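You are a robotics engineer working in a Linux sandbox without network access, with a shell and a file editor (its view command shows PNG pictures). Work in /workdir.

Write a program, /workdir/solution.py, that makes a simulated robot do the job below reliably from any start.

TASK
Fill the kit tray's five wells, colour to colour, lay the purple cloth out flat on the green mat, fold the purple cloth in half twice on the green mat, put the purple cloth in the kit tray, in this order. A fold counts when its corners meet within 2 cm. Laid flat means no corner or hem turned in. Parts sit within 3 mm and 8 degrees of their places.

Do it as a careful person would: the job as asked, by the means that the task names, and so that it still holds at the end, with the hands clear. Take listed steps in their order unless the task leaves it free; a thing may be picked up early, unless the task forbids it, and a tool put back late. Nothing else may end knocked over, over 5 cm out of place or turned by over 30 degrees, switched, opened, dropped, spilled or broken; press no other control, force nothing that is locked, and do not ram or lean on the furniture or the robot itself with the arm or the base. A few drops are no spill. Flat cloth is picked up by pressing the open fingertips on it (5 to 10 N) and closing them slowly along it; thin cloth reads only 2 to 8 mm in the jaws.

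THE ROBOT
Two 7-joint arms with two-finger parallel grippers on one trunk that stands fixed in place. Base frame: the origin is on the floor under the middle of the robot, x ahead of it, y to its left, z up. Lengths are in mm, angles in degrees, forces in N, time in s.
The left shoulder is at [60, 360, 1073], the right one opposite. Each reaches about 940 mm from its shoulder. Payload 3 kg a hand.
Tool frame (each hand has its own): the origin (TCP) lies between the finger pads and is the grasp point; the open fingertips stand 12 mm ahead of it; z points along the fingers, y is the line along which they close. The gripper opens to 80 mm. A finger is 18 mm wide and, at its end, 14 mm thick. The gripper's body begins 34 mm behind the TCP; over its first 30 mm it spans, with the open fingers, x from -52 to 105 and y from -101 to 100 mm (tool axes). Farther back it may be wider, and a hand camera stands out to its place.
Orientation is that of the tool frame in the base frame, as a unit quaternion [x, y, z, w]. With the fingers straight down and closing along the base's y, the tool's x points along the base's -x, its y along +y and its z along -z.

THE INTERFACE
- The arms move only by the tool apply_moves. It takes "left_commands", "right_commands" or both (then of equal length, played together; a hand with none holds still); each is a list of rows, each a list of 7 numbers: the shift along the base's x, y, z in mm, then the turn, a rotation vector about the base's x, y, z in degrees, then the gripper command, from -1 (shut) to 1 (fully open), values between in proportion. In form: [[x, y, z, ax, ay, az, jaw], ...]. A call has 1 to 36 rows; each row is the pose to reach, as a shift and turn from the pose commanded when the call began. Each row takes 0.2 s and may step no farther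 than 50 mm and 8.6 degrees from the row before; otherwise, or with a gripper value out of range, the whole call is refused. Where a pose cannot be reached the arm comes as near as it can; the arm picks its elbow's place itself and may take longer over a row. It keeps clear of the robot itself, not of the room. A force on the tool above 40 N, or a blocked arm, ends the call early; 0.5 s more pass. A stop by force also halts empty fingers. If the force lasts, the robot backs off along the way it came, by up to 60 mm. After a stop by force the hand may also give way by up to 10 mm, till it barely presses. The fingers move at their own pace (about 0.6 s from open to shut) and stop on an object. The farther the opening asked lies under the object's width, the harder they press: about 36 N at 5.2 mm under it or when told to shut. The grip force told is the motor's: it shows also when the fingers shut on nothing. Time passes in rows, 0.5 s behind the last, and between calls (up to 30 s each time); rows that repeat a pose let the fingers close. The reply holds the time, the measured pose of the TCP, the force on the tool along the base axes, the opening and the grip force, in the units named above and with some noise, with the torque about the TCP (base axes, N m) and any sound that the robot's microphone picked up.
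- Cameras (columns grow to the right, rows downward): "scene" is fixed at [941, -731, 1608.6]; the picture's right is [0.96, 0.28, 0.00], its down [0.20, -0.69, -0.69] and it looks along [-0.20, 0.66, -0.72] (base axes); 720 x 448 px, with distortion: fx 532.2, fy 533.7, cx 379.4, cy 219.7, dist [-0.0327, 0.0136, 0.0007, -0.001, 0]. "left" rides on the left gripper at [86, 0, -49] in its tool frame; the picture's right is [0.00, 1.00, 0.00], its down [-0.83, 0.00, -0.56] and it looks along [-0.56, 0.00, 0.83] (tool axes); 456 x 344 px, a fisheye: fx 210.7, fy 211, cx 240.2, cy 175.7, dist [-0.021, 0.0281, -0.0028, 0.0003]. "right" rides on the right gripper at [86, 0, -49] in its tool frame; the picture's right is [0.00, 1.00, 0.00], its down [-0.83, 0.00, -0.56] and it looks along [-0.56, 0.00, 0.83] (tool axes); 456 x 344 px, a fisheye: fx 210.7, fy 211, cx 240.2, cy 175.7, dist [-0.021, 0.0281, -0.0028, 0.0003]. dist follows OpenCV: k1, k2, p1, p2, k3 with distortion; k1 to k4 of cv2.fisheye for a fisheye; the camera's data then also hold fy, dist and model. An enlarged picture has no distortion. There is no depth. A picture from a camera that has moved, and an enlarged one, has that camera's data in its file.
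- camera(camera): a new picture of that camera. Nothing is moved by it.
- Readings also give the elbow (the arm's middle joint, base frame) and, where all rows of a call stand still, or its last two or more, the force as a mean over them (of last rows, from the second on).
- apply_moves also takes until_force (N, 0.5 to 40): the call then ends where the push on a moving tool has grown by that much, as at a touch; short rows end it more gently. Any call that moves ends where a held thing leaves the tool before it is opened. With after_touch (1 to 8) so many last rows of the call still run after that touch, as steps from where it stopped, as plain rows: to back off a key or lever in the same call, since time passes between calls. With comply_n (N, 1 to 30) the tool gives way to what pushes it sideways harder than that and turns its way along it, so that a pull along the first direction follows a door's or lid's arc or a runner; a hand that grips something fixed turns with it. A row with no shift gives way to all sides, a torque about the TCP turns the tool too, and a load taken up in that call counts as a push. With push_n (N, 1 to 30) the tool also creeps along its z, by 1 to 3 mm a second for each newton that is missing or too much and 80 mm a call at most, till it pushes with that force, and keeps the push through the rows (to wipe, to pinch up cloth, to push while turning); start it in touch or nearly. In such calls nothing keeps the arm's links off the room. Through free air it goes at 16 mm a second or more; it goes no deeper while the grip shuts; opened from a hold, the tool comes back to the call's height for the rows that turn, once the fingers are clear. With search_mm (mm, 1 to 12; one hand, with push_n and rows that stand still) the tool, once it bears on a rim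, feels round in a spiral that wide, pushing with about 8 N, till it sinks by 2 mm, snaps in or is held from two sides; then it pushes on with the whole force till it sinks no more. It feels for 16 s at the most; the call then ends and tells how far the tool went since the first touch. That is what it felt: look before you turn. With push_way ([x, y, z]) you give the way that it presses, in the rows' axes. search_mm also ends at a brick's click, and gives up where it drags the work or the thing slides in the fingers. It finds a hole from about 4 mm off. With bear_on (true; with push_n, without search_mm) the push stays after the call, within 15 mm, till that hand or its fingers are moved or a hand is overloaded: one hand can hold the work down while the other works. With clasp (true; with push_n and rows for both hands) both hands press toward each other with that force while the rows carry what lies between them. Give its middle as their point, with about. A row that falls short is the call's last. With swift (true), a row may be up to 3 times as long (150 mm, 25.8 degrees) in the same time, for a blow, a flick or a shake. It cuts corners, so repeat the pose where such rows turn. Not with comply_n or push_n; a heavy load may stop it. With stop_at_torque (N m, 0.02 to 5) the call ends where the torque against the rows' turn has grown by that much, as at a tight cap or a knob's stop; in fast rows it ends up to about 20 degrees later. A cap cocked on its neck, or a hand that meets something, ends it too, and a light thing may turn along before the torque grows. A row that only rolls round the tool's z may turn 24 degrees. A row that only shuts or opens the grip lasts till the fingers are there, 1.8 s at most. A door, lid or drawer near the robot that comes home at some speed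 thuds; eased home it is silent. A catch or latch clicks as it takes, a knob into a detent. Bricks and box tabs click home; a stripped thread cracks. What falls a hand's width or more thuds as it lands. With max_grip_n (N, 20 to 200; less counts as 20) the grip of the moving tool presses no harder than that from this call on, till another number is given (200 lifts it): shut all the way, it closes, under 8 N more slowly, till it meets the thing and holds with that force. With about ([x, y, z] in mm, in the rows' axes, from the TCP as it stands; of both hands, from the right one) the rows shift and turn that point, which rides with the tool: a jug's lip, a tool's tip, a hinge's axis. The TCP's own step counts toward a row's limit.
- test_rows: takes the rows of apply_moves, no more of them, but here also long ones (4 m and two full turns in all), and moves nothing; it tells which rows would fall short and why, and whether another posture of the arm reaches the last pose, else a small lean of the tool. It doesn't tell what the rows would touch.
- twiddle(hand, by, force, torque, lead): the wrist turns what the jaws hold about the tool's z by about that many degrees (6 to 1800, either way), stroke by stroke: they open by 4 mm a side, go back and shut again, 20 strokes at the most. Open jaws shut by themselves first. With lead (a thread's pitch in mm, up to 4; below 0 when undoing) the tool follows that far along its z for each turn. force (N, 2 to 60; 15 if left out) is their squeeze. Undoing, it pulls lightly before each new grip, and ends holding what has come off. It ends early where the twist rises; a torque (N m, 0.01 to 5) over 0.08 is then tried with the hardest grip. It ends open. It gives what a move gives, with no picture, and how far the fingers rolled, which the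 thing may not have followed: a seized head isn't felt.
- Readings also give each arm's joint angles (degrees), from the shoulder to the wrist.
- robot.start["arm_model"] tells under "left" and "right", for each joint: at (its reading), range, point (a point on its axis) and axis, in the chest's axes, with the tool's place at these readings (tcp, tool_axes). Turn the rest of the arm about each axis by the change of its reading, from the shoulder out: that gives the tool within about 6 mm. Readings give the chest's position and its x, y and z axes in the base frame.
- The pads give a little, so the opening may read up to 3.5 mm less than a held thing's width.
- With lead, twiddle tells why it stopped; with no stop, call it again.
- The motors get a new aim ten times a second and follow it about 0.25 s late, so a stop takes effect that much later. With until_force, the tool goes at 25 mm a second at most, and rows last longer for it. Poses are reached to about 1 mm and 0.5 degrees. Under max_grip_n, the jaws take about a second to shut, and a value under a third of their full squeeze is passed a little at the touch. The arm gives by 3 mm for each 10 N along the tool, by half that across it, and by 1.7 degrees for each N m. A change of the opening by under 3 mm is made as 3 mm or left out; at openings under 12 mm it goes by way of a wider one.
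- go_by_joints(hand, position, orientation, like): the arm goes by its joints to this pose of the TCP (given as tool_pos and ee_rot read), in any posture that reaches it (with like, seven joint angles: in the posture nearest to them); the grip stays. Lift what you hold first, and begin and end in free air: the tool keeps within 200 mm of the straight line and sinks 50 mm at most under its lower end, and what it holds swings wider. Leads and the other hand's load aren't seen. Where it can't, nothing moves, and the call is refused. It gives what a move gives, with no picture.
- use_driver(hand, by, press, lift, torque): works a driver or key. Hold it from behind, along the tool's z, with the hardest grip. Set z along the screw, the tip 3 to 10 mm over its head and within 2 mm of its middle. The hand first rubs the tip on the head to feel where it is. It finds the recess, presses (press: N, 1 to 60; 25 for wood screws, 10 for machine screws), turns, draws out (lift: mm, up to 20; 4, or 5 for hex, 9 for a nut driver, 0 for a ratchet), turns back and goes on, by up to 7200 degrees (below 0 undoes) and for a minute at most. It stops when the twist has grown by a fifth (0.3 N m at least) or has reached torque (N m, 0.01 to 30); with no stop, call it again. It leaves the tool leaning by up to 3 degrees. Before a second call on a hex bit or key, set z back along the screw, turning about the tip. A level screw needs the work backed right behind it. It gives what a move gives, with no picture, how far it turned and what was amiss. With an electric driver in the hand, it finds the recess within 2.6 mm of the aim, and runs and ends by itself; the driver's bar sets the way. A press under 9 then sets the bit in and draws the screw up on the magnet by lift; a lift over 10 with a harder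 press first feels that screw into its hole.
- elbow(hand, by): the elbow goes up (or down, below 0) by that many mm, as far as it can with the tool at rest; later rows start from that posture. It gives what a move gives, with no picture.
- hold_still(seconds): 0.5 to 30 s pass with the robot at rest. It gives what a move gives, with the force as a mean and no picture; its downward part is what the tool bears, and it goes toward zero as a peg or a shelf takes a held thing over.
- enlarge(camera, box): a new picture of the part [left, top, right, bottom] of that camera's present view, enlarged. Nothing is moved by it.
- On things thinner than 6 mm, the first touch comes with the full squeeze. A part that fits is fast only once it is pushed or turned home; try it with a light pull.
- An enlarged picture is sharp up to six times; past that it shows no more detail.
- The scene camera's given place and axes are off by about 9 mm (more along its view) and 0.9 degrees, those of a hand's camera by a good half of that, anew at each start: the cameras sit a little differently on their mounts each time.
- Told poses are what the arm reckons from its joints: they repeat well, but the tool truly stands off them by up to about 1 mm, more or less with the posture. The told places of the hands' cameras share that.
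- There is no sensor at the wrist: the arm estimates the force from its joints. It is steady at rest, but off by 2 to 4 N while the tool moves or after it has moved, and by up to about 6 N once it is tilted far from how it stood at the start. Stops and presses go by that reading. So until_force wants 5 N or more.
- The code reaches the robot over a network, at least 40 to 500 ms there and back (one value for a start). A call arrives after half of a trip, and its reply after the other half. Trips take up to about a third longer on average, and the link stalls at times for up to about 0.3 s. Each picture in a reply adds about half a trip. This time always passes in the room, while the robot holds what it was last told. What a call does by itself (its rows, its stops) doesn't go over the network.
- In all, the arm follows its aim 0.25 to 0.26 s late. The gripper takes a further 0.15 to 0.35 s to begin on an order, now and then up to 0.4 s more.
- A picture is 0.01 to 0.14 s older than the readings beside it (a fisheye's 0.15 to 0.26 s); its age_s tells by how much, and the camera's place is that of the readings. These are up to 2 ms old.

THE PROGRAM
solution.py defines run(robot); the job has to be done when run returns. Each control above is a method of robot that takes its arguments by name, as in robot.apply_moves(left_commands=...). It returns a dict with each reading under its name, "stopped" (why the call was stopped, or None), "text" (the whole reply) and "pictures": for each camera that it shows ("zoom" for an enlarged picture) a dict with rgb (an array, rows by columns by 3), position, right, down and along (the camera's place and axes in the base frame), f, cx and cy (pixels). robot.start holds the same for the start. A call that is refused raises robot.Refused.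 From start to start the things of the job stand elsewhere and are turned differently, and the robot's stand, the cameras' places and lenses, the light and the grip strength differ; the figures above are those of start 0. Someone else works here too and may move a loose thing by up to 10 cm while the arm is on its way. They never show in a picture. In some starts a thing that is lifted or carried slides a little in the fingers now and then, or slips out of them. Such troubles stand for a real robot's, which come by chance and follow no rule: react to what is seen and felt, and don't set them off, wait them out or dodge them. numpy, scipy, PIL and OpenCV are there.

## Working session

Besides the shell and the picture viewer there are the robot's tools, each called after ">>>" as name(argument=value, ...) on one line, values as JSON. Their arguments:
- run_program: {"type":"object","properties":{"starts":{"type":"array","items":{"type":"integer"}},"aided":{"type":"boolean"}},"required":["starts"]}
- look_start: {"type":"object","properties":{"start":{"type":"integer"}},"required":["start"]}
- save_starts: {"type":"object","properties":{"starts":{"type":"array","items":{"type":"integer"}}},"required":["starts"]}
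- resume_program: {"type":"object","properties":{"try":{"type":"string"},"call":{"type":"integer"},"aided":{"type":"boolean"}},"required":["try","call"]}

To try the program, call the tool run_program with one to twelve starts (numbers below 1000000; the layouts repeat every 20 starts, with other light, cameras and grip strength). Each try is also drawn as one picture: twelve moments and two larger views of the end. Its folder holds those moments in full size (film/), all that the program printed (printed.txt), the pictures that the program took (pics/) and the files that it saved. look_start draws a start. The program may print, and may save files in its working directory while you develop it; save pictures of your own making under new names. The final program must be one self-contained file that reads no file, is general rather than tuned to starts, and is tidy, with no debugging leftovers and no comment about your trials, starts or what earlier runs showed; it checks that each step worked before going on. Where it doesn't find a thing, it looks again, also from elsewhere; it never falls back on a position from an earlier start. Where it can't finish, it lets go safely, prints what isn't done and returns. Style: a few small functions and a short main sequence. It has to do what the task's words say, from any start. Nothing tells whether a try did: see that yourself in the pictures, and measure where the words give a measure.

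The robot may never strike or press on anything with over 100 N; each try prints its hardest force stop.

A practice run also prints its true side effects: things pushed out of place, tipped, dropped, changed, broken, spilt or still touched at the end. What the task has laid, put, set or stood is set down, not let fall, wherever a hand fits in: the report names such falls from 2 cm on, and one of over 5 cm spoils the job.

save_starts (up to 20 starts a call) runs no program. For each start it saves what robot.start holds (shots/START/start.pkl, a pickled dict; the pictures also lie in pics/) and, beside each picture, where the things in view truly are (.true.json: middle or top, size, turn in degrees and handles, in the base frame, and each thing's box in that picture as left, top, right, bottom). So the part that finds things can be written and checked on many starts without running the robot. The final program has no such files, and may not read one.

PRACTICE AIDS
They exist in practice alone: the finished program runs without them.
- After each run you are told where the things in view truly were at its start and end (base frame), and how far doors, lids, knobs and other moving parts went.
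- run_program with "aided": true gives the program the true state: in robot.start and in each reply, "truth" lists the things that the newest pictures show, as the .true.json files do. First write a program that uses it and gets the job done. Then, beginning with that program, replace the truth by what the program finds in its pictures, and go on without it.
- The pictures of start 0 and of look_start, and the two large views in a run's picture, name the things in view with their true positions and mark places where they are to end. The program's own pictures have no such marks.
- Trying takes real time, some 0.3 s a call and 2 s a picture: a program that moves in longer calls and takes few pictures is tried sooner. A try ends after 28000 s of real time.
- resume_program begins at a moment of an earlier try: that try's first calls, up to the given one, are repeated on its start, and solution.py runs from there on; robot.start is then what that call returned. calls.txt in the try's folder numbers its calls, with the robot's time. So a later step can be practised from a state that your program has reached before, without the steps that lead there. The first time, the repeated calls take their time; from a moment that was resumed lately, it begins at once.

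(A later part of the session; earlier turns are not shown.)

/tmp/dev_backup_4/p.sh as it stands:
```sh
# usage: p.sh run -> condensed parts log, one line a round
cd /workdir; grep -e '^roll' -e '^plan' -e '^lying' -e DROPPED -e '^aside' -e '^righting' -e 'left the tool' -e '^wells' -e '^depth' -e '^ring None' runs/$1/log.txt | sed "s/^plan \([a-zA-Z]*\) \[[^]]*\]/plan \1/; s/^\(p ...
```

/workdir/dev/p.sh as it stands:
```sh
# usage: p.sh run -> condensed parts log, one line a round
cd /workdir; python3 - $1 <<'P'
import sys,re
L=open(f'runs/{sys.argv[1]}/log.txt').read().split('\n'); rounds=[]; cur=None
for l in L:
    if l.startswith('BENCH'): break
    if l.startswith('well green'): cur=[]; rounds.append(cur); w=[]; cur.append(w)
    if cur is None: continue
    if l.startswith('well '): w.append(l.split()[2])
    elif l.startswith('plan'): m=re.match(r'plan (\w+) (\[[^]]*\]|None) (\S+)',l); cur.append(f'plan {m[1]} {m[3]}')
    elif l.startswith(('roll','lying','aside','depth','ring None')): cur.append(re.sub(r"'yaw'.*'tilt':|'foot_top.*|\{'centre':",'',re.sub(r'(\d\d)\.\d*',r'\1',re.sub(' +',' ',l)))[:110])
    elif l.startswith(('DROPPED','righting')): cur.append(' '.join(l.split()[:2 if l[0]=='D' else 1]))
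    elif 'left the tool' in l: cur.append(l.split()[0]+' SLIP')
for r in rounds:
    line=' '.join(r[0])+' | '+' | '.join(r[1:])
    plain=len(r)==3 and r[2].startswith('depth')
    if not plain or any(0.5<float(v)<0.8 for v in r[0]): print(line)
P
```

>>> run_program(starts=[7,100,101,102,103,104,108,109,110,118,119], aided=true)

```text
start 7: the program ran to its end; ended at 782 s after 556 calls; force stops 0; side effects: none; picture: runs/061_start7/film.png
truly, at the start (base frame, mm): air bulb middle [597.0, -274.0, 784.0], turned -99.0 degrees; pocket spray middle [587.0, -97.0, 790.0], turned -66.0 degrees; gel pot middle [576.0, -15.0, 763.0], turned -82.0 degrees; key brush middle [603.0, -195.0, 781.0], turned -91.0 degrees; lens pen middle [620.0, -145.0, 773.0], turned -66.0 degrees; purple cloth middle [796.0, -354.0, 760.0], its own corners [[742.0, -428.0, 742.0], [810.0, -381.0, 741.0], [921.0, -359.0, 741.0], [690.0, -273.0, 741.0]], 31% lying open; green mat top [885.0, 360.0, 740.0], turned -90.0 degrees; kit tray top [745.0, -110.0, 744.0], turned -90.0 degrees; portable drive middle [660.0, -510.0, 748.0], turned -86.0 degrees
truly, at the end (base frame, mm): air bulb middle [872.0, -35.0, 788.0], turned -101.0 degrees; pocket spray middle [872.0, -82.0, 794.0], turned -14.0 degrees; gel pot middle [872.0, -124.0, 767.0], turned -91.0 degrees; key brush middle [603.0, -195.0, 781.0], turned -91.0 degrees; lens pen middle [632.0, 80.0, 773.0], turned -117.0 degrees; purple cloth middle [796.0, -354.0, 760.0], its own corners [[742.0, -428.0, 742.0], [810.0, -381.0, 741.0], [921.0, -359.0, 741.0], [690.0, -273.0, 741.0]], 31% lying open; green mat top [885.0, 360.0, 740.0], turned -90.0 degrees; kit tray top [745.0, -111.0, 744.0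], turned -90.0 degrees; portable drive middle [660.0, -510.0, 748.0], turned -86.0 degrees; blue t-shirt middle [804.0, 554.0, 786.0], its own corners (two of the hem, then the upper outer ends) [[902.0, 510.0, 742.0], [870.0, 529.0, 741.0], [901.0, 593.0, 770.0], [900.0, 579.0, 744.0]], the middle of its top edge [745.0, 575.0, 819.0], 12% lying open; flat mailing box left front ear middle [643.0, -601.0, 741.0], turned to -0.0 degrees (shut 90.0, open 0.0); usb hub middle [800.0, -510.0, 749.0], turned -95.0 degrees; flat mailing box left side middle [740.0, -601.0, 741.0], turned to 0.0 degrees (shut 90.0, open 0.0)
truly, parts that move: flat mailing box left front ear turns from 90 (shut) to 0 (open) degrees: -0 at the start, -0 to -0 on the way, -0 at the end; flat mailing box left side turns from 90 (shut) to 0 (open) degrees: 0 at the start, 0 to 0 on the way, 0 at the end; flat mailing box left back ear turns from 90 (shut) to 0 (open) degrees: 0 at the start, 0 to 0 on the way, 0 at the end; flat mailing box left lid wing turns from 90 (shut) to 0 (open) degrees: 0 at the start, 0 to 0 on the way, 0 at the end
Stopped: these parts could not be found, got at or seated: red, yellow. Not done: filling the wells; laying the cloth flat, folding it twice and putting it in the tray.

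start 100: the program ran to its end; ended at 663 s after 294 calls; force stops 0; side effects: none; picture: runs/061_start100/film.png
truly, at the start (base frame, mm): air bulb middle [661.0, -312.0, 784.0], turned -93.0 degrees; pocket spray middle [574.0, -82.0, 790.0], turned -85.0 degrees; gel pot middle [602.0, -9.0, 763.0], turned -107.0 degrees; key brush middle [567.0, -243.0, 781.0], turned -90.0 degrees; lens pen middle [606.0, -135.0, 773.0], turned -105.0 degrees; purple cloth middle [796.0, -354.0, 760.0], its own corners [[742.0, -428.0, 742.0], [810.0, -381.0, 741.0], [921.0, -359.0, 741.0], [690.0, -273.0, 741.0]], 31% lying open; green mat top [885.0, 360.0, 740.0], turned -90.0 degrees; kit tray top [745.0, -110.0, 744.0], turned -90.0 degrees; portable drive middle [660.0, -510.0, 748.0], turned -86.0 degrees; kit tray middle [776.0, -110.0, 753.0], turned -90.0 degrees; flat mailing box left front ear middle [643.0, -601.0, 741.0], turned to -0.0 degrees (shut 90.0, open 0.0)
truly, at the end (base frame, mm): air bulb middle [871.0, -35.0, 788.0], turned -136.0 degrees; pocket spray middle [872.0, -82.0, 794.0], turned -58.0 degrees; gel pot middle [871.0, -124.0, 767.0], turned -44.0 degrees; key brush middle [872.0, -164.0, 785.0], turned -49.0 degrees; lens pen middle [870.0, -195.0, 777.0], turned -136.0 degrees; purple cloth middle [739.0, -115.0, 748.0], its own corners [[665.0, -183.0, 747.0], [664.0, -181.0, 748.0], [670.0, -183.0, 753.0], [664.0, -183.0, 745.0]], 26% lying open; green mat top [885.0, 360.0, 740.0], turned -90.0 degrees; kit tray top [745.0, -110.0, 744.0], turned -90.0 degrees; portable drive middle [660.0, -510.0, 748.0], turned -86.0 degrees; blue t-shirt middle [804.0, 554.0, 786.0], its own corners (two of the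 hem, then the upper outer ends) [[902.0, 510.0, 742.0], [870.0, 529.0, 741.0], [901.0, 593.0, 770.0], [900.0, 579.0, 744.0]], the middle of its top edge [745.0, 575.0, 819.0], 12% lying open; flat mailing box left front ear middle [643.0, -601.0, 741.0], turned to -0.0 degrees (shut 90.0, open 0.0); usb hub middle [800.0, -510.0, 749.0], turned -95.0 degrees; flat mailing box left side middle [740.0, -601.0, 741.0], turned to 0.0 degrees (shut 90.0, open 0.0)
truly, parts that move: flat mailing box left front ear turns from 90 (shut) to 0 (open) degrees: -0 at the start, -0 to -0 on the way, -0 at the end; flat mailing box left side turns from 90 (shut) to 0 (open) degrees: 0 at the start, 0 to 0 on the way, 0 at the end; flat mailing box left back ear turns from 90 (shut) to 0 (open) degrees: 0 at the start, 0 to 0 on the way, 0 at the end; flat mailing box left lid wing turns from 90 (shut) to 0 (open) degrees: 0 at the start, 0 to 0 on the way, 0 at the end
Done: the five wells are filled and the cloth lies folded in the tray.

start 101: the program ran to its end; ended at 637 s after 296 calls; force stops 0; side effects: none; picture: runs/061_start101/film.png
truly, at the start (base frame, mm): air bulb middle [611.0, -280.0, 784.0], turned -108.0 degrees; pocket spray middle [612.0, -80.0, 790.0], turned -107.0 degrees; gel pot middle [584.0, -11.0, 763.0], turned -77.0 degrees; key brush middle [604.0, -225.0, 781.0], turned -92.0 degrees; lens pen middle [571.0, -161.0, 773.0], turned -89.0 degrees; purple cloth middle [796.0, -354.0, 760.0], its own corners [[742.0, -428.0, 742.0], [810.0, -380.0, 741.0], [921.0, -359.0, 741.0], [690.0, -272.0, 741.0]], 31% lying open; green mat top [885.0, 360.0, 740.0], turned -90.0 degrees; kit tray top [745.0, -110.0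, 744.0], turned -90.0 degrees; portable drive middle [660.0, -510.0, 748.0], turned -86.0 degrees; flat mailing box left front ear middle [644.0, -601.0, 741.0], turned to -0.0 degrees (shut 90.0, open 0.0)
truly, at the end (base frame, mm): air bulb middle [871.0, -36.0, 788.0], turned -150.0 degrees; pocket spray middle [871.0, -81.0, 794.0], turned -104.0 degrees; gel pot middle [872.0, -125.0, 767.0], turned -55.0 degrees; key brush middle [871.0, -164.0, 785.0], turned -52.0 degrees; lens pen middle [872.0, -195.0, 777.0], turned -75.0 degrees; purple cloth middle [741.0, -113.0, 748.0], its own corners [[665.0, -180.0, 747.0], [670.0, -179.0, 748.0], [674.0, -181.0, 752.0], [664.0, -182.0, 745.0]], 26% lying open; green mat top [885.0, 360.0, 740.0], turned -90.0 degrees; kit tray top [745.0, -110.0, 744.0], turned -90.0 degrees; portable drive middle [660.0, -510.0, 748.0], turned -86.0 degrees; blue t-shirt middle [804.0, 554.0, 786.0], its own corners (two of the hem, then the upper outer ends) [[902.0, 511.0, 742.0], [870.0, 530.0, 741.0], [900.0, 594.0, 770.0], [900.0, 579.0, 744.0]], the middle of its top edge [745.0, 576.0, 819.0], 12% lying open; flat mailing box left front ear middle [644.0, -601.0, 741.0], turned to -0.0 degrees (shut 90.0, open 0.0); usb hub middle [800.0, -510.0, 749.0], turned -95.0 degrees; flat mailing box left side middle [740.0, -601.0, 741.0], turned to 0.0 degrees (shut 90.0, open 0.0)
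truly, parts that move: flat mailing box left front ear turns from 90 (shut) to 0 (open) degrees: -0 at the start, -0 to -0 on the way, -0 at the end; flat mailing box left side turns from 90 (shut) to 0 (open) degrees: 0 at the start, 0 to 0 on the way, 0 at the end; flat mailing box left back ear turns from 90 (shut) to 0 (open) degrees: 0 at the start, 0 to 0 on the way, 0 at the end; flat mailing box left lid wing turns from 90 (shut) to 0 (open) degrees: 0 at the start, 0 to 0 on the way, 0 at the end; flat mailing box wall top turns from 90 (shut) to 0 (open) degrees: -0 at the start, -0 to -0 on the way, -0 at the end
Done: the five wells are filled and the cloth lies folded in the tray.

start 102: the program ran to its end; ended at 821 s after 401 calls; force stops 0; side effects: none; picture: runs/061_start102/film.png
truly, at the start (base frame, mm): air bulb middle [630.0, -276.0, 784.0], turned -98.0 degrees; pocket spray middle [615.0, -90.0, 790.0], turned -91.0 degrees; gel pot middle [592.0, -15.0, 763.0], turned -98.0 degrees; key brush middle [597.0, -188.0, 781.0], turned -81.0 degrees; lens pen middle [597.0, -139.0, 773.0], turned -86.0 degrees; purple cloth middle [796.0, -354.0, 760.0], its own corners [[742.0, -428.0, 742.0], [810.0, -380.0, 741.0], [921.0, -359.0, 741.0], [690.0, -272.0, 741.0]], 31% lying open; green mat top [885.0, 360.0, 740.0], turned -90.0 degrees; kit tray top [745.0, -110.0, 744.0], turned -90.0 degrees; portable drive middle [660.0, -510.0, 748.0], turned -86.0 degrees; flat mailing box left front ear middle [644.0, -601.0, 741.0], turned to -0.0 degrees (shut 90.0, open 0.0); usb hub middle [800.0, -510.0, 749.0], turned -95.0 degrees; flat mailing box left side middle [740.0, -601.0, 741.0], turned to 0.0 degrees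 (shut 90.0, open 0.0); kit tray middle [776.0, -110.0, 753.0], turned -90.0 degrees; flat mailing box inner wall middle [595.0, -725.0, 741.0], turned to 0.0 degrees (shut 90.0, open 0.0); flat mailing box wall top middle [620.0, -725.0, 741.0], turned to -0.0 degrees (shut 90.0, open 0.0); flat mailing box left back ear middle [834.0, -601.0, 741.0], turned to 0.0 degrees (shut 90.0, open 0.0)
truly, at the end (base frame, mm): air bulb middle [871.0, -35.0, 788.0], turned -124.0 degrees; pocket spray middle [872.0, -82.0, 794.0], turned 22.0 degrees; gel pot middle [871.0, -123.0, 767.0], turned -72.0 degrees; key brush middle [871.0, -163.0, 785.0], turned -45.0 degrees; lens pen middle [871.0, -194.0, 777.0], turned -23.0 degrees; purple cloth middle [741.0, -113.0, 748.0], its own corners [[667.0, -182.0, 746.0], [669.0, -179.0, 748.0], [673.0, -180.0, 752.0], [668.0, -185.0, 745.0]], 26% lying open; green mat top [885.0, 360.0, 740.0], turned -90.0 degrees; kit tray top [745.0, -110.0, 744.0], turned -90.0 degrees; portable drive middle [660.0, -510.0, 748.0], turned -86.0 degrees; blue t-shirt middle [804.0, 554.0, 786.0], its own corners (two of the hem, then the upper outer ends) [[902.0, 511.0, 742.0], [870.0, 530.0, 741.0], [900.0, 594.0, 770.0], [900.0, 579.0, 744.0]], the middle of its top edge [745.0, 576.0, 819.0], 12% lying open; flat mailing box left front ear middle [644.0, -601.0, 741.0], turned to -0.0 degrees (shut 90.0, open 0.0); usb hub middle [800.0, -510.0, 749.0], turned -95.0 degrees; flat mailing box left side middle [740.0, -601.0, 741.0], turned to 0.0 degrees (shut 90.0, open 0.0)
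truly, parts that move: flat mailing box left front ear turns from 90 (shut) to 0 (open) degrees: -0 at the start, -0 to -0 on the way, -0 at the end; flat mailing box left side turns from 90 (shut) to 0 (open) degrees: 0 at the start, 0 to 0 on the way, 0 at the end; flat mailing box inner wall turns from 90 (shut) to 0 (open) degrees: 0 at the start, 0 to 0 on the way, 0 at the end; flat mailing box wall top turns from 90 (shut) to 0 (open) degrees: -0 at the start, -0 to -0 on the way, -0 at the end; flat mailing box left back ear turns from 90 (shut) to 0 (open) degrees: 0 at the start, 0 to 0 on the way, 0 at the end; flat mailing box left lid wing turns from 90 (shut) to 0 (open) degrees: 0 at the start, 0 to 0 on the way, 0 at the end
Done: the five wells are filled and the cloth lies folded in the tray.

start 103: the program ran to its end; ended at 691 s after 302 calls; force stops 0; side effects: none; picture: runs/061_start103/film.png
truly, at the start (base frame, mm): air bulb middle [648.0, -293.0, 784.0], turned -116.0 degrees; pocket spray middle [602.0, -93.0, 790.0], turned -115.0 degrees; gel pot middle [577.0, -22.0, 763.0], turned -103.0 degrees; key brush middle [597.0, -219.0, 781.0], turned -74.0 degrees; lens pen middle [599.0, -146.0, 773.0], turned -68.0 degrees; purple cloth middle [796.0, -354.0, 760.0], its own corners [[742.0, -428.0, 742.0], [810.0, -381.0, 741.0], [921.0, -359.0, 741.0], [690.0, -273.0, 741.0]], 31% lying open; green mat top [885.0, 360.0, 740.0], turned -90.0 degrees; kit tray top [745.0, -110.0, 744.0], turned -90.0 degrees; portable drive middle [660.0, -510.0, 748.0], turned -86.0 degrees; flat mailing box left front ear middle [643.0, -601.0, 741.0], turned to -0.0 degrees (shut 90.0, open 0.0); usb hub middle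 [800.0, -510.0, 749.0], turned -95.0 degrees; flat mailing box left side middle [740.0, -601.0, 741.0], turned to 0.0 degrees (shut 90.0, open 0.0); flat mailing box inner wall middle [594.0, -725.0, 741.0], turned to 0.0 degrees (shut 90.0, open 0.0); flat mailing box wall top middle [620.0, -725.0, 741.0], turned to -0.0 degrees (shut 90.0, open 0.0); flat mailing box front wall middle [646.0, -725.0, 741.0], turned to -0.0 degrees (shut 90.0, open 0.0); flat mailing box left back ear middle [834.0, -601.0, 741.0], turned to 0.0 degrees (shut 90.0, open 0.0)
truly, at the end (base frame, mm): air bulb middle [872.0, -35.0, 788.0], turned -156.0 degrees; pocket spray middle [871.0, -80.0, 794.0], turned -27.0 degrees; gel pot middle [871.0, -124.0, 767.0], turned -75.0 degrees; key brush middle [871.0, -163.0, 785.0], turned -36.0 degrees; lens pen middle [871.0, -195.0, 777.0], turned -27.0 degrees; purple cloth middle [740.0, -114.0, 748.0], its own corners [[664.0, -181.0, 746.0], [666.0, -180.0, 748.0], [671.0, -182.0, 752.0], [665.0, -183.0, 745.0]], 26% lying open; green mat top [885.0, 360.0, 740.0], turned -90.0 degrees; kit tray top [745.0, -110.0, 744.0], turned -90.0 degrees; portable drive middle [660.0, -510.0, 748.0], turned -86.0 degrees; blue t-shirt middle [804.0, 554.0, 786.0], its own corners (two of the hem, then the upper outer ends) [[902.0, 510.0, 742.0], [870.0, 529.0, 741.0], [901.0, 593.0, 770.0], [900.0, 579.0, 744.0]], the middle of its top edge [745.0, 575.0, 819.0], 12% lying open; flat mailing box left front ear middle [643.0, -601.0, 741.0], turned to -0.0 degrees (shut 90.0, open 0.0); usb hub middle [800.0, -510.0, 749.0], turned -95.0 degrees; flat mailing box left side middle [740.0, -601.0, 741.0], turned to 0.0 degrees (shut 90.0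, open 0.0)
truly, parts that move: flat mailing box left front ear turns from 90 (shut) to 0 (open) degrees: -0 at the start, -0 to -0 on the way, -0 at the end; flat mailing box left side turns from 90 (shut) to 0 (open) degrees: 0 at the start, 0 to 0 on the way, 0 at the end; flat mailing box inner wall turns from 90 (shut) to 0 (open) degrees: 0 at the start, 0 to 0 on the way, 0 at the end; flat mailing box wall top turns from 90 (shut) to 0 (open) degrees: -0 at the start, -0 to -0 on the way, -0 at the end; flat mailing box front wall turns from 90 (shut) to 0 (open) degrees: -0 at the start, -0 to -0 on the way, -0 at the end; flat mailing box left back ear turns from 90 (shut) to 0 (open) degrees: 0 at the start, 0 to 0 on the way, 0 at the end; flat mailing box left lid wing turns from 90 (shut) to 0 (open) degrees: 0 at the start, 0 to 0 on the way, 0 at the end
Done: the five wells are filled and the cloth lies folded in the tray.

start 104: the program ran to its end; ended at 666 s after 300 calls; force stops 0; side effects: none; picture: runs/061_start104/film.png
truly, at the start (base frame, mm): air bulb middle [663.0, -319.0, 784.0], turned -71.0 degrees; pocket spray middle [563.0, -87.0, 790.0], turned -85.0 degrees; gel pot middle [585.0, -21.0, 763.0], turned -94.0 degrees; key brush middle [626.0, -258.0, 781.0], turned -90.0 degrees; lens pen middle [568.0, -185.0, 773.0], turned -84.0 degrees; purple cloth middle [796.0, -354.0, 760.0], its own corners [[742.0, -428.0, 742.0], [810.0, -380.0, 741.0], [921.0, -359.0, 741.0], [690.0, -272.0, 741.0]], 31% lying open; green mat top [885.0, 360.0, 740.0], turned -90.0 degrees; kit tray top [745.0, -110.0, 744.0], turned -90.0 degrees; portable drive middle [660.0, -510.0, 748.0], turned -86.0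 degrees; kit tray middle [776.0, -110.0, 753.0], turned -90.0 degrees
truly, at the end (base frame, mm): air bulb middle [870.0, -35.0, 788.0], turned -113.0 degrees; pocket spray middle [871.0, -80.0, 794.0], turned -55.0 degrees; gel pot middle [872.0, -123.0, 767.0], turned -30.0 degrees; key brush middle [872.0, -164.0, 785.0], turned -46.0 degrees; lens pen middle [871.0, -195.0, 777.0], turned -86.0 degrees; purple cloth middle [742.0, -116.0, 748.0], its own corners [[666.0, -182.0, 746.0], [670.0, -182.0, 748.0], [673.0, -183.0, 753.0], [667.0, -185.0, 745.0]], 27% lying open; green mat top [885.0, 360.0, 740.0], turned -90.0 degrees; kit tray top [745.0, -110.0, 744.0], turned -90.0 degrees; portable drive middle [660.0, -510.0, 748.0], turned -86.0 degrees; blue t-shirt middle [804.0, 554.0, 786.0], its own corners (two of the hem, then the upper outer ends) [[902.0, 511.0, 742.0], [870.0, 530.0, 741.0], [900.0, 594.0, 770.0], [900.0, 579.0, 744.0]], the middle of its top edge [745.0, 576.0, 819.0], 12% lying open; flat mailing box left front ear middle [644.0, -601.0, 741.0], turned to -0.0 degrees (shut 90.0, open 0.0); usb hub middle [800.0, -510.0, 749.0], turned -95.0 degrees; flat mailing box left side middle [740.0, -601.0, 741.0], turned to 0.0 degrees (shut 90.0, open 0.0)
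truly, parts that move: flat mailing box left front ear turns from 90 (shut) to 0 (open) degrees: -0 at the start, -0 to -0 on the way, -0 at the end; flat mailing box left side turns from 90 (shut) to 0 (open) degrees: 0 at the start, 0 to 0 on the way, 0 at the end; flat mailing box left back ear turns from 90 (shut) to 0 (open) degrees: 0 at the start, 0 to 0 on the way, 0 at the end; flat mailing box left lid wing turns from 90 (shut) to 0 (open) degrees: 0 at the start, 0 to 0 on the way, 0 at the end
Done: the five wells are filled and the cloth lies folded in the tray.

start 108: the program ran to its end; ended at 929 s after 437 calls; force stops 0; side effects: none; picture: runs/061_start108/film.png
truly, at the start (base frame, mm): air bulb middle [608.0, -279.0, 784.0], turned -65.0 degrees; pocket spray middle [572.0, -93.0, 790.0], turned -110.0 degrees; gel pot middle [585.0, -32.0, 763.0], turned -81.0 degrees; key brush middle [567.0, -205.0, 781.0], turned -76.0 degrees; lens pen middle [584.0, -148.0, 773.0], turned -56.0 degrees; purple cloth middle [796.0, -354.0, 760.0], its own corners [[742.0, -428.0, 742.0], [810.0, -381.0, 741.0], [921.0, -359.0, 741.0], [690.0, -273.0, 741.0]], 31% lying open; green mat top [885.0, 360.0, 740.0], turned -90.0 degrees; kit tray top [745.0, -110.0, 744.0], turned -90.0 degrees; portable drive middle [660.0, -510.0, 748.0], turned -86.0 degrees; flat mailing box left front ear middle [643.0, -601.0, 741.0], turned to -0.0 degrees (shut 90.0, open 0.0); usb hub middle [800.0, -510.0, 749.0], turned -95.0 degrees; flat mailing box left side middle [740.0, -601.0, 741.0], turned to 0.0 degrees (shut 90.0, open 0.0); flat mailing box inner wall middle [594.0, -725.0, 741.0], turned to 0.0 degrees (shut 90.0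, open 0.0); flat mailing box wall top middle [620.0, -725.0, 741.0], turned to -0.0 degrees (shut 90.0, open 0.0); flat mailing box front wall middle [646.0, -725.0, 741.0], turned to -0.0 degrees (shut 90.0, open 0.0); flat mailing box left back ear middle [834.0, -601.0, 741.0], turned to 0.0 degrees (shut 90.0, open 0.0)
truly, at the end (base frame, mm): air bulb middle [871.0, -36.0, 788.0], turned -168.0 degrees; pocket spray middle [871.0, -82.0, 794.0], turned -34.0 degrees; gel pot middle [872.0, -125.0, 767.0], turned 164.0 degrees; key brush middle [872.0, -164.0, 785.0], turned -40.0 degrees; lens pen middle [871.0, -196.0, 777.0], turned 8.0 degrees; purple cloth middle [739.0, -113.0, 748.0], its own corners [[664.0, -180.0, 747.0], [667.0, -181.0, 748.0], [671.0, -182.0, 753.0], [664.0, -183.0, 745.0]], 26% lying open; green mat top [885.0, 360.0, 740.0], turned -90.0 degrees; kit tray top [745.0, -111.0, 744.0], turned -90.0 degrees; portable drive middle [660.0, -510.0, 748.0], turned -86.0 degrees; blue t-shirt middle [804.0, 554.0, 786.0], its own corners (two of the hem, then the upper outer ends) [[902.0, 510.0, 742.0], [870.0, 529.0, 741.0], [901.0, 593.0, 770.0], [900.0, 579.0, 744.0]], the middle of its top edge [745.0, 575.0, 819.0], 12% lying open; flat mailing box left front ear middle [643.0, -601.0, 741.0], turned to -0.0 degrees (shut 90.0, open 0.0); usb hub middle [800.0, -510.0, 749.0], turned -95.0 degrees; flat mailing box left side middle [740.0, -601.0, 741.0], turned to 0.0 degrees (shut 90.0, open 0.0)
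truly, parts that move: flat mailing box left front ear turns from 90 (shut) to 0 (open) degrees: -0 at the start, -0 to -0 on the way, -0 at the end; flat mailing box left side turns from 90 (shut) to 0 (open) degrees: 0 at the start, 0 to 0 on the way, 0 at the end; flat mailing box inner wall turns from 90 (shut) to 0 (open) degrees: 0 at the start, 0 to 0 on the way, 0 at the end; flat mailing box wall top turns from 90 (shut) to 0 (open) degrees: -0 at the start, -0 to -0 on the way, -0 at the end; flat mailing box front wall turns from 90 (shut) to 0 (open) degrees: -0 at the start, -0 to -0 on the way, -0 at the end; flat mailing box left back ear turns from 90 (shut) to 0 (open) degrees: 0 at the start, 0 to 0 on the way, 0 at the end; flat mailing box left lid wing turns from 90 (shut) to 0 (open) degrees: 0 at the start, 0 to 0 on the way, 0 at the end
Done: the five wells are filled and the cloth lies folded in the tray.

start 109: the program ran to its end; ended at 648 s after 303 calls; force stops 0; side effects: none; picture: runs/061_start109/film.png
truly, at the start (base frame, mm): air bulb middle [627.0, -278.0, 784.0], turned -70.0 degrees; pocket spray middle [611.0, -89.0, 790.0], turned -80.0 degrees; gel pot middle [579.0, -16.0, 763.0], turned -70.0 degrees; key brush middle [586.0, -207.0, 781.0], turned -108.0 degrees; lens pen middle [566.0, -165.0, 773.0], turned -96.0 degrees; purple cloth middle [796.0, -354.0, 760.0], its own corners [[742.0, -428.0, 742.0], [810.0, -381.0, 741.0], [921.0, -359.0, 741.0], [690.0, -273.0, 741.0]], 31% lying open; green mat top [885.0, 360.0, 740.0], turned -90.0 degrees; kit tray top [745.0, -110.0, 744.0], turned -90.0 degrees; portable drive middle [660.0, -510.0, 748.0], turned -86.0 degrees; flat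 mailing box left front ear middle [643.0, -601.0, 741.0], turned to -0.0 degrees (shut 90.0, open 0.0)
truly, at the end (base frame, mm): air bulb middle [872.0, -36.0, 788.0], turned -106.0 degrees; pocket spray middle [872.0, -82.0, 794.0], turned -77.0 degrees; gel pot middle [871.0, -126.0, 767.0], turned -49.0 degrees; key brush middle [872.0, -164.0, 785.0], turned -67.0 degrees; lens pen middle [873.0, -195.0, 777.0], turned -55.0 degrees; purple cloth middle [738.0, -117.0, 748.0], its own corners [[664.0, -183.0, 746.0], [665.0, -184.0, 748.0], [669.0, -185.0, 754.0], [665.0, -186.0, 745.0]], 26% lying open; green mat top [885.0, 360.0, 740.0], turned -90.0 degrees; kit tray top [745.0, -111.0, 744.0], turned -90.0 degrees; portable drive middle [660.0, -510.0, 748.0], turned -86.0 degrees; blue t-shirt middle [804.0, 554.0, 786.0], its own corners (two of the hem, then the upper outer ends) [[902.0, 510.0, 742.0], [870.0, 529.0, 741.0], [901.0, 593.0, 770.0], [900.0, 579.0, 744.0]], the middle of its top edge [745.0, 575.0, 819.0], 12% lying open; flat mailing box left front ear middle [643.0, -601.0, 741.0], turned to -0.0 degrees (shut 90.0, open 0.0); usb hub middle [800.0, -510.0, 749.0], turned -95.0 degrees; flat mailing box left side middle [740.0, -601.0, 741.0], turned to 0.0 degrees (shut 90.0, open 0.0)
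truly, parts that move: flat mailing box left front ear turns from 90 (shut) to 0 (open) degrees: -0 at the start, -0 to -0 on the way, -0 at the end; flat mailing box left side turns from 90 (shut) to 0 (open) degrees: 0 at the start, 0 to 0 on the way, 0 at the end; flat mailing box left back ear turns from 90 (shut) to 0 (open) degrees: 0 at the start, 0 to 0 on the way, 0 at the end; flat mailing box left lid wing turns from 90 (shut) to 0 (open) degrees: 0 at the start, 0 to 0 on the way, 0 at the end; flat mailing box wall top turns from 90 (shut) to 0 (open) degrees: -0 at the start, -0 to -0 on the way, -0 at the end
Done: the five wells are filled and the cloth lies folded in the tray.

start 110: the program ran to its end; ended at 701 s after 302 calls; force stops 0; side effects: none; picture: runs/061_start110/film.png
truly, at the start (base frame, mm): air bulb middle [619.0, -269.0, 784.0], turned -98.0 degrees; pocket spray middle [614.0, -86.0, 790.0], turned -94.0 degrees; gel pot middle [582.0, -10.0, 763.0], turned -92.0 degrees; key brush middle [572.0, -185.0, 781.0], turned -103.0 degrees; lens pen middle [597.0, -129.0, 773.0], turned -89.0 degrees; purple cloth middle [796.0, -354.0, 760.0], its own corners [[742.0, -428.0, 742.0], [810.0, -381.0, 741.0], [921.0, -359.0, 741.0], [690.0, -273.0, 741.0]], 31% lying open; green mat top [885.0, 360.0, 740.0], turned -90.0 degrees; kit tray top [745.0, -110.0, 744.0], turned -90.0 degrees; portable drive middle [660.0, -510.0, 748.0], turned -86.0 degrees
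truly, at the end (base frame, mm): air bulb middle [872.0, -35.0, 788.0], turned -130.0 degrees; pocket spray middle [872.0, -82.0, 794.0], turned 29.0 degrees; gel pot middle [871.0, -124.0, 767.0], turned -75.0 degrees; key brush middle [871.0, -163.0, 785.0], turned -69.0 degrees; lens pen middle [871.0, -196.0, 777.0], turned -21.0 degrees; purple cloth middle [738.0, -115.0, 748.0], its own corners [[664.0, -182.0, 747.0], [668.0, -181.0, 748.0], [672.0, -185.0, 754.0], [663.0, -184.0, 745.0]], 26% lying open; green mat top [885.0, 360.0, 740.0], turned -90.0 degrees; kit tray top [745.0, -110.0, 744.0], turned -90.0 degrees; portable drive middle [660.0, -510.0, 748.0], turned -86.0 degrees; blue t-shirt middle [804.0, 554.0, 786.0], its own corners (two of the hem, then the upper outer ends) [[902.0, 510.0, 742.0], [870.0, 529.0, 741.0], [901.0, 593.0, 770.0], [900.0, 579.0, 744.0]], the middle of its top edge [745.0, 575.0, 819.0], 12% lying open; flat mailing box left front ear middle [643.0, -601.0, 741.0], turned to -0.0 degrees (shut 90.0, open 0.0); usb hub middle [800.0, -510.0, 749.0], turned -95.0 degrees; flat mailing box left side middle [740.0, -601.0, 741.0], turned to 0.0 degrees (shut 90.0, open 0.0)
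truly, parts that move: flat mailing box left front ear turns from 90 (shut) to 0 (open) degrees: -0 at the start, -0 to -0 on the way, -0 at the end; flat mailing box left side turns from 90 (shut) to 0 (open) degrees: 0 at the start, 0 to 0 on the way, 0 at the end; flat mailing box left back ear turns from 90 (shut) to 0 (open) degrees: 0 at the start, 0 to 0 on the way, 0 at the end; flat mailing box left lid wing turns from 90 (shut) to 0 (open) degrees: 0 at the start, 0 to 0 on the way, 0 at the end
Done: the five wells are filled and the cloth lies folded in the tray.

start 118: the program ran to its end; ended at 695 s after 306 calls; force stops 0; side effects: none; picture: runs/061_start118/film.png
truly, at the start (base frame, mm): air bulb middle [630.0, -334.0, 784.0], turned -60.0 degrees; pocket spray middle [602.0, -94.0, 790.0], turned -92.0 degrees; gel pot middle [586.0, -2.0, 763.0], turned -92.0 degrees; key brush middle [602.0, -198.0, 781.0], turned -60.0 degrees; lens pen middle [561.0, -94.0, 773.0], turned -77.0 degrees; purple cloth middle [796.0, -354.0, 760.0], its own corners [[742.0, -428.0, 742.0], [810.0, -381.0, 741.0], [921.0, -359.0, 741.0], [690.0, -273.0, 741.0]], 31% lying open; green mat top [885.0, 360.0, 740.0], turned -90.0 degrees; kit tray top [745.0, -110.0, 744.0], turned -90.0 degrees; portable drive middle [660.0, -510.0, 748.0], turned -86.0 degrees; usb hub middle [800.0, -510.0, 749.0], turned -95.0 degrees; flat mailing box left front ear middle [643.0, -601.0, 741.0], turned to -0.0 degrees (shut 90.0, open 0.0); flat mailing box left side middle [740.0, -601.0, 741.0], turned to 0.0 degrees (shut 90.0, open 0.0); kit tray middle [776.0, -110.0, 753.0], turned -90.0 degrees
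truly, at the end (base frame, mm): air bulb middle [871.0, -35.0, 788.0], turned -51.0 degrees; pocket spray middle [872.0, -83.0, 794.0], turned 1.0 degrees; gel pot middle [871.0, -125.0, 767.0], turned -56.0 degrees; key brush middle [871.0, -163.0, 785.0], turned -23.0 degrees; lens pen middle [872.0, -196.0, 777.0], turned -64.0 degrees; purple cloth middle [737.0, -114.0, 748.0], its own corners [[663.0, -181.0, 747.0], [667.0, -183.0, 748.0], [670.0, -184.0, 752.0], [664.0, -184.0, 745.0]], 27% lying open; green mat top [885.0, 360.0, 740.0], turned -90.0 degrees; kit tray top [745.0, -110.0, 744.0], turned -90.0 degrees; portable drive middle [660.0, -510.0, 748.0], turned -86.0 degrees; blue t-shirt middle [804.0, 554.0, 786.0], its own corners (two of the hem, then the upper outer ends) [[902.0, 510.0, 742.0], [870.0, 529.0, 741.0], [901.0, 593.0, 770.0], [900.0, 579.0, 744.0]], the middle of its top edge [745.0, 575.0, 819.0], 12% lying open; flat mailing box left front ear middle [643.0, -601.0, 741.0], turned to -0.0 degrees (shut 90.0, open 0.0); usb hub middle [800.0, -510.0, 749.0], turned -95.0 degrees; flat mailing box left side middle [740.0, -601.0, 741.0], turned to 0.0 degrees (shut 90.0, open 0.0)
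truly, parts that move: flat mailing box left front ear turns from 90 (shut) to 0 (open) degrees: -0 at the start, -0 to -0 on the way, -0 at the end; flat mailing box left side turns from 90 (shut) to 0 (open) degrees: 0 at the start, 0 to 0 on the way, 0 at the end; flat mailing box left back ear turns from 90 (shut) to 0 (open) degrees: 0 at the start, 0 to 0 on the way, 0 at the end; flat mailing box left lid wing turns from 90 (shut) to 0 (open) degrees: 0 at the start, 0 to 0 on the way, 0 at the end; flat mailing box wall top turns from 90 (shut) to 0 (open) degrees: -0 at the start, -0 to -0 on the way, -0 at the end
Done: the five wells are filled and the cloth lies folded in the tray.

start 119: the program ran to its end; ended at 725 s after 296 calls; force stops 0; side effects: none; picture: runs/061_start119/film.png
truly, at the start (base frame, mm): air bulb middle [591.0, -311.0, 784.0], turned -89.0 degrees; pocket spray middle [568.0, -89.0, 790.0], turned -96.0 degrees; gel pot middle [580.0, -29.0, 763.0], turned -102.0 degrees; key brush middle [663.0, -248.0, 781.0], turned -66.0 degrees; lens pen middle [574.0, -150.0, 773.0], turned -55.0 degrees; purple cloth middle [796.0, -354.0, 760.0], its own corners [[742.0, -428.0, 742.0], [810.0, -381.0, 741.0], [921.0, -359.0, 741.0], [690.0, -273.0, 741.0]], 31% lying open; green mat top [885.0, 360.0, 740.0], turned -90.0 degrees; kit tray top [745.0, -110.0, 744.0], turned -90.0 degrees; portable drive middle [660.0, -510.0, 748.0], turned -86.0 degrees
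truly, at the end (base frame, mm): air bulb middle [872.0, -35.0, 788.0], turned -82.0 degrees; pocket spray middle [872.0, -82.0, 794.0], turned -41.0 degrees; gel pot middle [872.0, -124.0, 767.0], turned -34.0 degrees; key brush middle [872.0, -164.0, 785.0], turned -24.0 degrees; lens pen middle [873.0, -195.0, 777.0], turned -61.0 degrees; purple cloth middle [738.0, -115.0, 748.0], its own corners [[663.0, -183.0, 747.0], [665.0, -180.0, 748.0], [670.0, -183.0, 754.0], [662.0, -185.0, 745.0]], 26% lying open; green mat top [885.0, 360.0, 740.0], turned -90.0 degrees; kit tray top [745.0, -110.0, 744.0], turned -90.0 degrees; portable drive middle [660.0, -510.0, 748.0], turned -86.0 degrees; blue t-shirt middle [804.0, 554.0, 786.0], its own corners (two of the hem, then the upper outer ends) [[902.0, 510.0, 742.0], [870.0, 529.0, 741.0], [901.0, 593.0, 770.0], [900.0, 579.0, 744.0]], the middle of its top edge [745.0, 575.0, 819.0], 12% lying open; flat mailing box left front ear middle [643.0, -601.0, 741.0], turned to -0.0 degrees (shut 90.0, open 0.0); usb hub middle [800.0, -510.0, 749.0], turned -95.0 degrees; flat mailing box left side middle [740.0, -601.0, 741.0], turned to 0.0 degrees (shut 90.0, open 0.0)
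truly, parts that move: flat mailing box left front ear turns from 90 (shut) to 0 (open) degrees: -0 at the start, -0 to -0 on the way, -0 at the end; flat mailing box left side turns from 90 (shut) to 0 (open) degrees: 0 at the start, 0 to 0 on the way, 0 at the end; flat mailing box left back ear turns from 90 (shut) to 0 (open) degrees: 0 at the start, 0 to 0 on the way, 0 at the end; flat mailing box left lid wing turns from 90 (shut) to 0 (open) degrees: 0 at the start, 0 to 0 on the way, 0 at the end; flat mailing box wall top turns from 90 (shut) to 0 (open) degrees: -0 at the start, -0 to -0 on the way, -0 at the end; flat mailing box inner wall turns from 90 (shut) to 0 (open) degrees: 0 at the start, 0 to 0 on the way, 0 at the end
Done: the five wells are filled and the cloth lies folded in the tray.
```

```bash
cd /workdir; python3 dev/fstat.py 061 | sed 's/\. / /g; s/\.\]/]/g; s/  */ /g; s/\[ /[/g'; for s in 7 100 101 102 103 104 108 109 110 118 119; do echo == $s; sh dev/p.sh 061_start$s | cut -c1-210 | grep -v -e '^0.0 0.0 [^|]*| plan green [0-9.]*$' -e '| $' | head -16; done
```

```text
061_start100 F1 L[-1 -2] R[5 0] z12 laid[87 11 77 9] | F2 in[-4 -3] out[-8 0] max9 z20 laid[98 -13 107 -14] | ST [-1 0][5 0][-1 2] max10 z20 ext[158 163]
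061_start101 F1 L[0 1] R[1 0] z11 laid[91 10 81 10] | F2 in[-2 1] out[0 -1] max8 z18 laid[92 -18 104 -16] | ST [-1 -2][9 -1][5 1] max12 z21 ext[159 165]
061_start102 F1 L[1 2] R[-1 3] z13 laid[82 19 70 15] | F2 in[-4 3] out[-2 0] max9 z18 laid[88 -14 103 -12] | ST [1 -3][6 2][2 3] max10 z21 ext[156 161]
061_start103 F1 L[-1 -1] R[3 0] z12 laid[83 12 75 10] | F2 in[-3 -1] out[-2 -1] max7 z18 laid[90 -23 105 -20] | ST [1 -2][7 -1][2 1] max9 z20 ext[158 163]
061_start104 F1 L[-2 -1] R[-1 1] z11 laid[81 -4 92 -5] | F2 in[-3 2] out[-1 -1] max9 z18 laid[87 -20 104 -17] | ST [1 -3][7 -1][4 0] max10 z21 ext[157 163]
061_start108 F1 L[0 0] R[0 1] z12 laid[93 13 81 10] | F2 in[-2 1] out[-2 -2] max7 z18 laid[91 -15 104 -13] | ST [0 -3][7 -2][3 -1] max11 z21 ext[157 162]
061_start109 F1 L[0 -1] R[1 2] z12 laid[87 5 84 3] | F2 in[-7 0] out[-4 -2] max11 z18 laid[91 -16 102 -13] | ST [1 -3][5 -2][1 -1] max10 z20 ext[157 162]
061_start110 F1 L[-1 -2] R[-1 -1] z10 laid[94 3 94 -0] | F2 in[0 0] out[-1 -1] max8 z18 laid[93 -18 111 -17] | ST [-1 -2][8 -3][4 1] max13 z21 ext[156 161]
061_start118 F1 L[-1 1] R[0 1] z12 laid[91 8 83 8] | F2 in[-2 0] out[0 -2] max7 z19 laid[93 -20 108 -14] | ST [1 -3][7 -3][4 -2] max9 z21 ext[154 160]
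061_start119 F1 L[-1 -1] R[-1 -1] z11 laid[88 1 96 -3] | F2 in[-2 1] out[-4 1] max8 z17 laid[98 -11 106 -12] | ST [-1 -2][7 0][2 3] max12 z21 ext[157 164]
1 10 mean [-0.6 -0.4 4.9 0.6 0.6 2 ] sd [0.8 1.3 1 1.9 1.2 0.8]
2 10 mean [-2.9 0.4 7.5 -2.4 -0.9 0.9] sd [1.8 1.6 0.7 2.3 0.9 0.3]
3 10 mean [0.1 -2.3 -1.6 6.8 -1.1 6.3 2.6 0.7 1.4] sd [0.9 0.9 0.5 1.2 1.4 0.9 1.7 1.6 0.5]
== 7
0.0 0.0 0.22 0.32 0.01 | plan green 11.11 | DROPPED green
1.0 0.99 1.0 0.35 0.01 | plan red 9.57 | DROPPED red
1.0 1.0 1.0 0.33 0.0 | lying red [776 -24 749] [ 0.71 -0.71 -0. ]  [789, -37, 752],  90,  | plan red -7.83 | roll [796 -43 769] [-0.71 -0.71] [800 -39 769 23 8. 23 0. ]
1.0 0.98 1.0 0.33 0.0 | lying red [762 -38 749 ] [ 0.71 -0.71 -0. ]  [774, -52, 752],  90,  | plan red -0.27 | roll [781 -58 769] [-0.71 -0.71] [785 -53 769 22 2. 22 0. ]
1.0 0.96 1.0 0.33 0.02 | lying red [748 -52 749] [ 0.71 -0.71 -0. ]  [760, -66, 752],  90,  | plan red -3.0 | roll [767 -72 769] [-0.71 -0.71] [ 772 -68 769 22 0. -112 0. ]
1.0 0.99 1.0 0.34 0.03 | lying red [739 -61 749] [ 0.71 -0.71 -0. ]  [751, -75, 752],  90,  | plan red 0.26 | roll [759 -81 769] [-0.71 -0.71] [ 763 -77 769 21 0. -112 0. ]
1.0 1.0 1.0 0.35 0.0 | lying red [725 -75 749] [ 0.71 -0.71 -0. ]  [737, -89, 752],  90,  | plan red 15.94 | righting
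1.0 0.99 1.0 0.32 0.0 | lying red None  [632, 80, 773],  180,  | plan red 26.84
1.0 0.99 1.0 0.34 0.0 | lying red None  [632, 80, 773],  180,  | plan red 26.82
1.0 0.99 1.0 0.35 0.01 | lying red None  [632, 80, 773],  180,  | plan red 25.05
1.0 1.0 1.0 0.34 0.0 | lying red None  [632, 80, 773],  180,  | plan red 26.66
1.0 0.99 1.0 0.36 0.0 | lying red None  [632, 80, 773],  180,  | plan red 26.81
1.0 0.99 1.0 0.34 0.01 | lying red None  [632, 80, 773],  180,  | plan red 26.87
1.0 0.98 1.0 0.33 0.0 | lying red None  [632, 80, 773],  180,  | plan red 26.58
1.0 0.98 1.0 0.36 0.02 | lying red None  [632, 80, 773],  180,  | plan red 26.81
1.0 1.0 1.0 0.33 0.0 | lying red None  [632, 80, 773],  180,  | plan red 25.4
== 100
== 101
== 102
0.0 0.0 0.22 0.29 0.0 | plan green 13.15 | #52 SLIP
0.0 0.0 0.22 0.31 0.0 | lying green [590 34 759] [-0.98 -0.17 -0. ]  [567, 31, 758],  89,  | plan green 11.47 | righting | #74 SLIP
0.0 0.0 0.22 0.34 0.0 | lying green [609 -4.85 759] [-0.83 0.55 0. ]  [589, 8.0, 758],  89,  | plan green 22.07 | righting | #97 SLIP
0.0 0.0 0.21 0.34 0.0 | lying green [588 24 759] [ 0.41 0.91 -0. ]  [598, 45, 758],  89,  | plan green 21.88 | righting
== 103
== 104
== 108
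0.0 0.0 0.21 0.3 0.0 | plan green 13.0 | #41 SLIP
0.0 0.0 0.2 0.28 0.0 | lying green [588 10 759 ] [-0.28 0.96 0. ]  [582, 33, 758],  89,  | plan orange 13.66 | #65 SLIP
0.0 0.0 0.21 0.26 0.0 | lying green [588 10 759] [-0.28 0.96 0. ]  [582, 33, 758],  89,  | lying orange [ 740 -138 763] [0.78 0.63 0. ]  [774, -112, 765],  90,  | plan orange 30.17 | righting
0.0 0.0 0.21 0.29 0.0 | lying green [589 10 759] [-0.28 0.96 0. ]  [582, 33, 758],  89,  | plan orange 12.82 | depth 15
0.0 0.97 0.19 0.28 0.0 | lying green [589 10 759] [-0.28 0.96 0. ]  [582, 33, 758],  89,  | plan green 2.94 | righting
== 109
1.0 1.0 1.0 1.0 0.0 | plan yellow 59.57 | depth -0.74 | depth 16
== 110
== 118
== 119
```

```bash
cd /workdir && python3 - <<'E'
import cv2,glob,numpy as np
ims=[]
for s in (102,108,101):
    f=sorted(glob.glob(f'runs/061_start{s}/d*_tray.jpg'))[-1]; im=cv2.imread(f); h,w=im.shape[:2]
    im=im[int(h*.08):int(h*.85),int(w*.1):int(w*.85)]; im=(255*(im/255.)**0.7).astype(np.uint8); ims.append(cv2.resize(im,(500,450)))
cv2.imwrite('dev/s.png',np.hstack(ims))
E
grep -h -e '^refit green' -e '^lying green' runs/061_start10[28]/log.txt | awk '/lying/ || NF>9' | cut -c1-170 | head -24; grep -e '^refit red' runs/061_start7/log.txt | sed -n 4,14p; grep -B8 -A6 'depth -0.74' runs/061_start109/log.txt | cut -c1-150
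```

```text
refit green [0.17 0.05 0.32] [ 0. -0.  1.] 0.86 
refit green [-1.1   3.51  0.55] [-0.98 -0.17 -0.  ] 0.98 0.1
refit green [-0.34 -0.88  0.52] [ 0.99  0.17 -0.  ] 0.98 -0.09
lying green [590.36  34.91 759.61] [-0.98 -0.17 -0.  ] {'centre': [567.0, 31.0, 758.0], 'yaw': -80.0, 'tilt': 89, 'foot_top_z': [735.0, 782.0]}
refit green [-1.94 -0.07  0.32] [ 0.84 -0.55 -0.  ] 0.92 -0.08
refit green [-2.44 -0.22  0.45] [-0.83  0.55  0.  ] 0.93 0.08
lying green [609.07  -4.85 759.34] [-0.83  0.55  0.  ] {'centre': [589.0, 8.0, 758.0], 'yaw': 58.0, 'tilt': 89, 'foot_top_z': [733.0, 784.0]}
refit green [-3.15  2.29  0.33] [ 0.41  0.91 -0.  ] 0.86 0.13
refit green [-1.34  1.35  0.25] [-0.4  -0.92 -0.  ] 0.86 -0.1
lying green [588.39  24.12 759.28] [ 0.41  0.91 -0.  ] {'centre': [598.0, 45.0, 758.0], 'yaw': -23.0, 'tilt': 89, 'foot_top_z': [733.0, 784.0]}
refit green [-1.2  -0.46 -0.17] [0.02 0.01 1.  ] 0.98 
refit green [-1.24 -0.43 -0.02] [0.02 0.01 1.  ] 0.98 
refit green [-1.76 -0.54  0.27] [ 0.28 -0.96 -0.  ] 0.93 -0.13
refit green [-4.19 -1.18  0.35] [-0.28  0.96  0.  ] 0.93 0.13
lying green [588.63  10.73 759.5 ] [-0.28  0.96  0.  ] {'centre': [582.0, 33.0, 758.0], 'yaw': 16.0, 'tilt': 89, 'foot_top_z': [733.0, 784.0]}
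refit green [-3.88 -1.51  0.37] [-0.28  0.96  0.  ] 0.93 0.13
refit green [-1.7  -0.76  0.31] [ 0.28 -0.96 -0.  ] 0.93 -0.13
lying green [588.61  10.64 759.48] [-0.28  0.96  0.  ] {'centre': [582.0, 33.0, 758.0], 'yaw': 16.0, 'tilt': 89, 'foot_top_z': [733.0, 784.0]}
refit green [-1.6  -0.83  0.28] [ 0.28 -0.96 -0.  ] 0.93 -0.13
refit green [-3.19 -1.1   0.34] [-0.28  0.96  0.  ] 0.92 0.14
lying green [589.31  10.83 759.47] [-0.28  0.96  0.  ] {'centre': [582.0, 33.0, 758.0], 'yaw': 16.0, 'tilt': 89, 'foot_top_z': [733.0, 784.0]}
refit green [-1.98 -0.76  0.38] [ 0.28 -0.96 -0.  ] 0.93 -0.13
refit green [-4.14 -1.32  0.28] [-0.28  0.96  0.  ] 0.92 0.15
lying green [589.14  10.75 759.42] [-0.28  0.96  0.  ] {'centre': [582.0, 33.0, 758.0], 'yaw': 16.0, 'tilt': 89, 'foot_top_z': [733.0, 784.0]}
refit red [-0.67 -1.23  0.45] [-0.71  0.7  -0.  ] 0.91 0.05
refit red [-0.55 -0.67  0.45] [ 0.71 -0.71 -0.  ] 0.92 0.16
refit red [-0.86 -1.1   0.43] [-0.71  0.7  -0.  ] 0.91 0.05
refit red [-0.98 -0.76  0.41] [ 0.71 -0.71 -0.  ] 0.91 0.15
refit red [-0.4  -0.58  0.43] [-0.71  0.7  -0.  ] 0.91 0.05
refit red [-0.56 -0.55  0.45] [ 0.71 -0.71 -0.  ] 0.92 0.13
refit red [ 1.9  -3.53  0.45] [-0.71  0.71 -0.  ] 0.92 0.06
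refit red [ 2.18 -3.02  0.44] [ 0.71 -0.71 -0.  ] 0.91 0.18
refit red [  2.41 -14.25   0.09] [ 0.19 -0.98 -0.  ] 0.36 0.06
refit red [  4.49 -13.67   0.09] [-0.16  0.99  0.  ] 0.36 0.03
refit red [  4.86 -13.6    0.09] [ 0.14 -0.99 -0.  ] 0.36 0.06
#125 t=199.5 (1s) apply_moves  r:[805.8, -165.8, 856.1] F[0.4, 1.1, 0.8] w22.6 g24.2 q[-30, 66, 53, 87, -45, 27, -204] e[360, -460, 1154]  
refit yellow [0.68 0.11 0.34] [ 0.   -0.02  1.  ] 0.95 
saved d019_yellow
refit yellow [0.76 0.06 0.03] [ 0.   -0.02  1.  ] 0.95 
saved d020_yellow
ring [ 870.87 -166.95] [ 870.53 -165.94] foot [  0.76   0.06 -69.97] [ 0.   -0.02  1.  ]
#129 t=202.0 (2s) apply_moves  r:[870.1, -167.7, 849.1] F[1.2, 2.0, 0.9] w22.3 g23.8 q[-24, 81, 63, 64, -53, 41, -209] e[380, -425, 1085]  
#130 t=204.2 (2s) apply_moves {'until_force': 7} r:[870.7, -166.4, 832.2] F[-0.2, 1.3, 0.0] w22.3 g23.4 q[-24, 84, 65, 62, -57, 41, -208] e[380, -424,
depth -0.74
#131 t=205.2 (2s) apply_moves  r:[870.6, -166.6, 856.4] F[-0.2, 0.6, 0.4] w22.3 g23.8 q[-25, 82, 65, 63, -56, 42, -207] e[380, -427, 1083]  
#132 t=206.4 (1s) apply_moves  r:[805.4, -167.0, 856.2] F[0.9, 2.1, -0.8] w22.3 g23.9 q[-35, 74, 63, 86, -60, 34, -197] e[358, -483, 1121]  
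refit yellow [-1.19  2.93  0.44] [ 0.03 -0.05  1.  ] 0.95 
saved d021_yellow
refit yellow [-1.23  2.96  0.15] [ 0.03 -0.05  1.  ] 0.95 
saved d022_yellow
```

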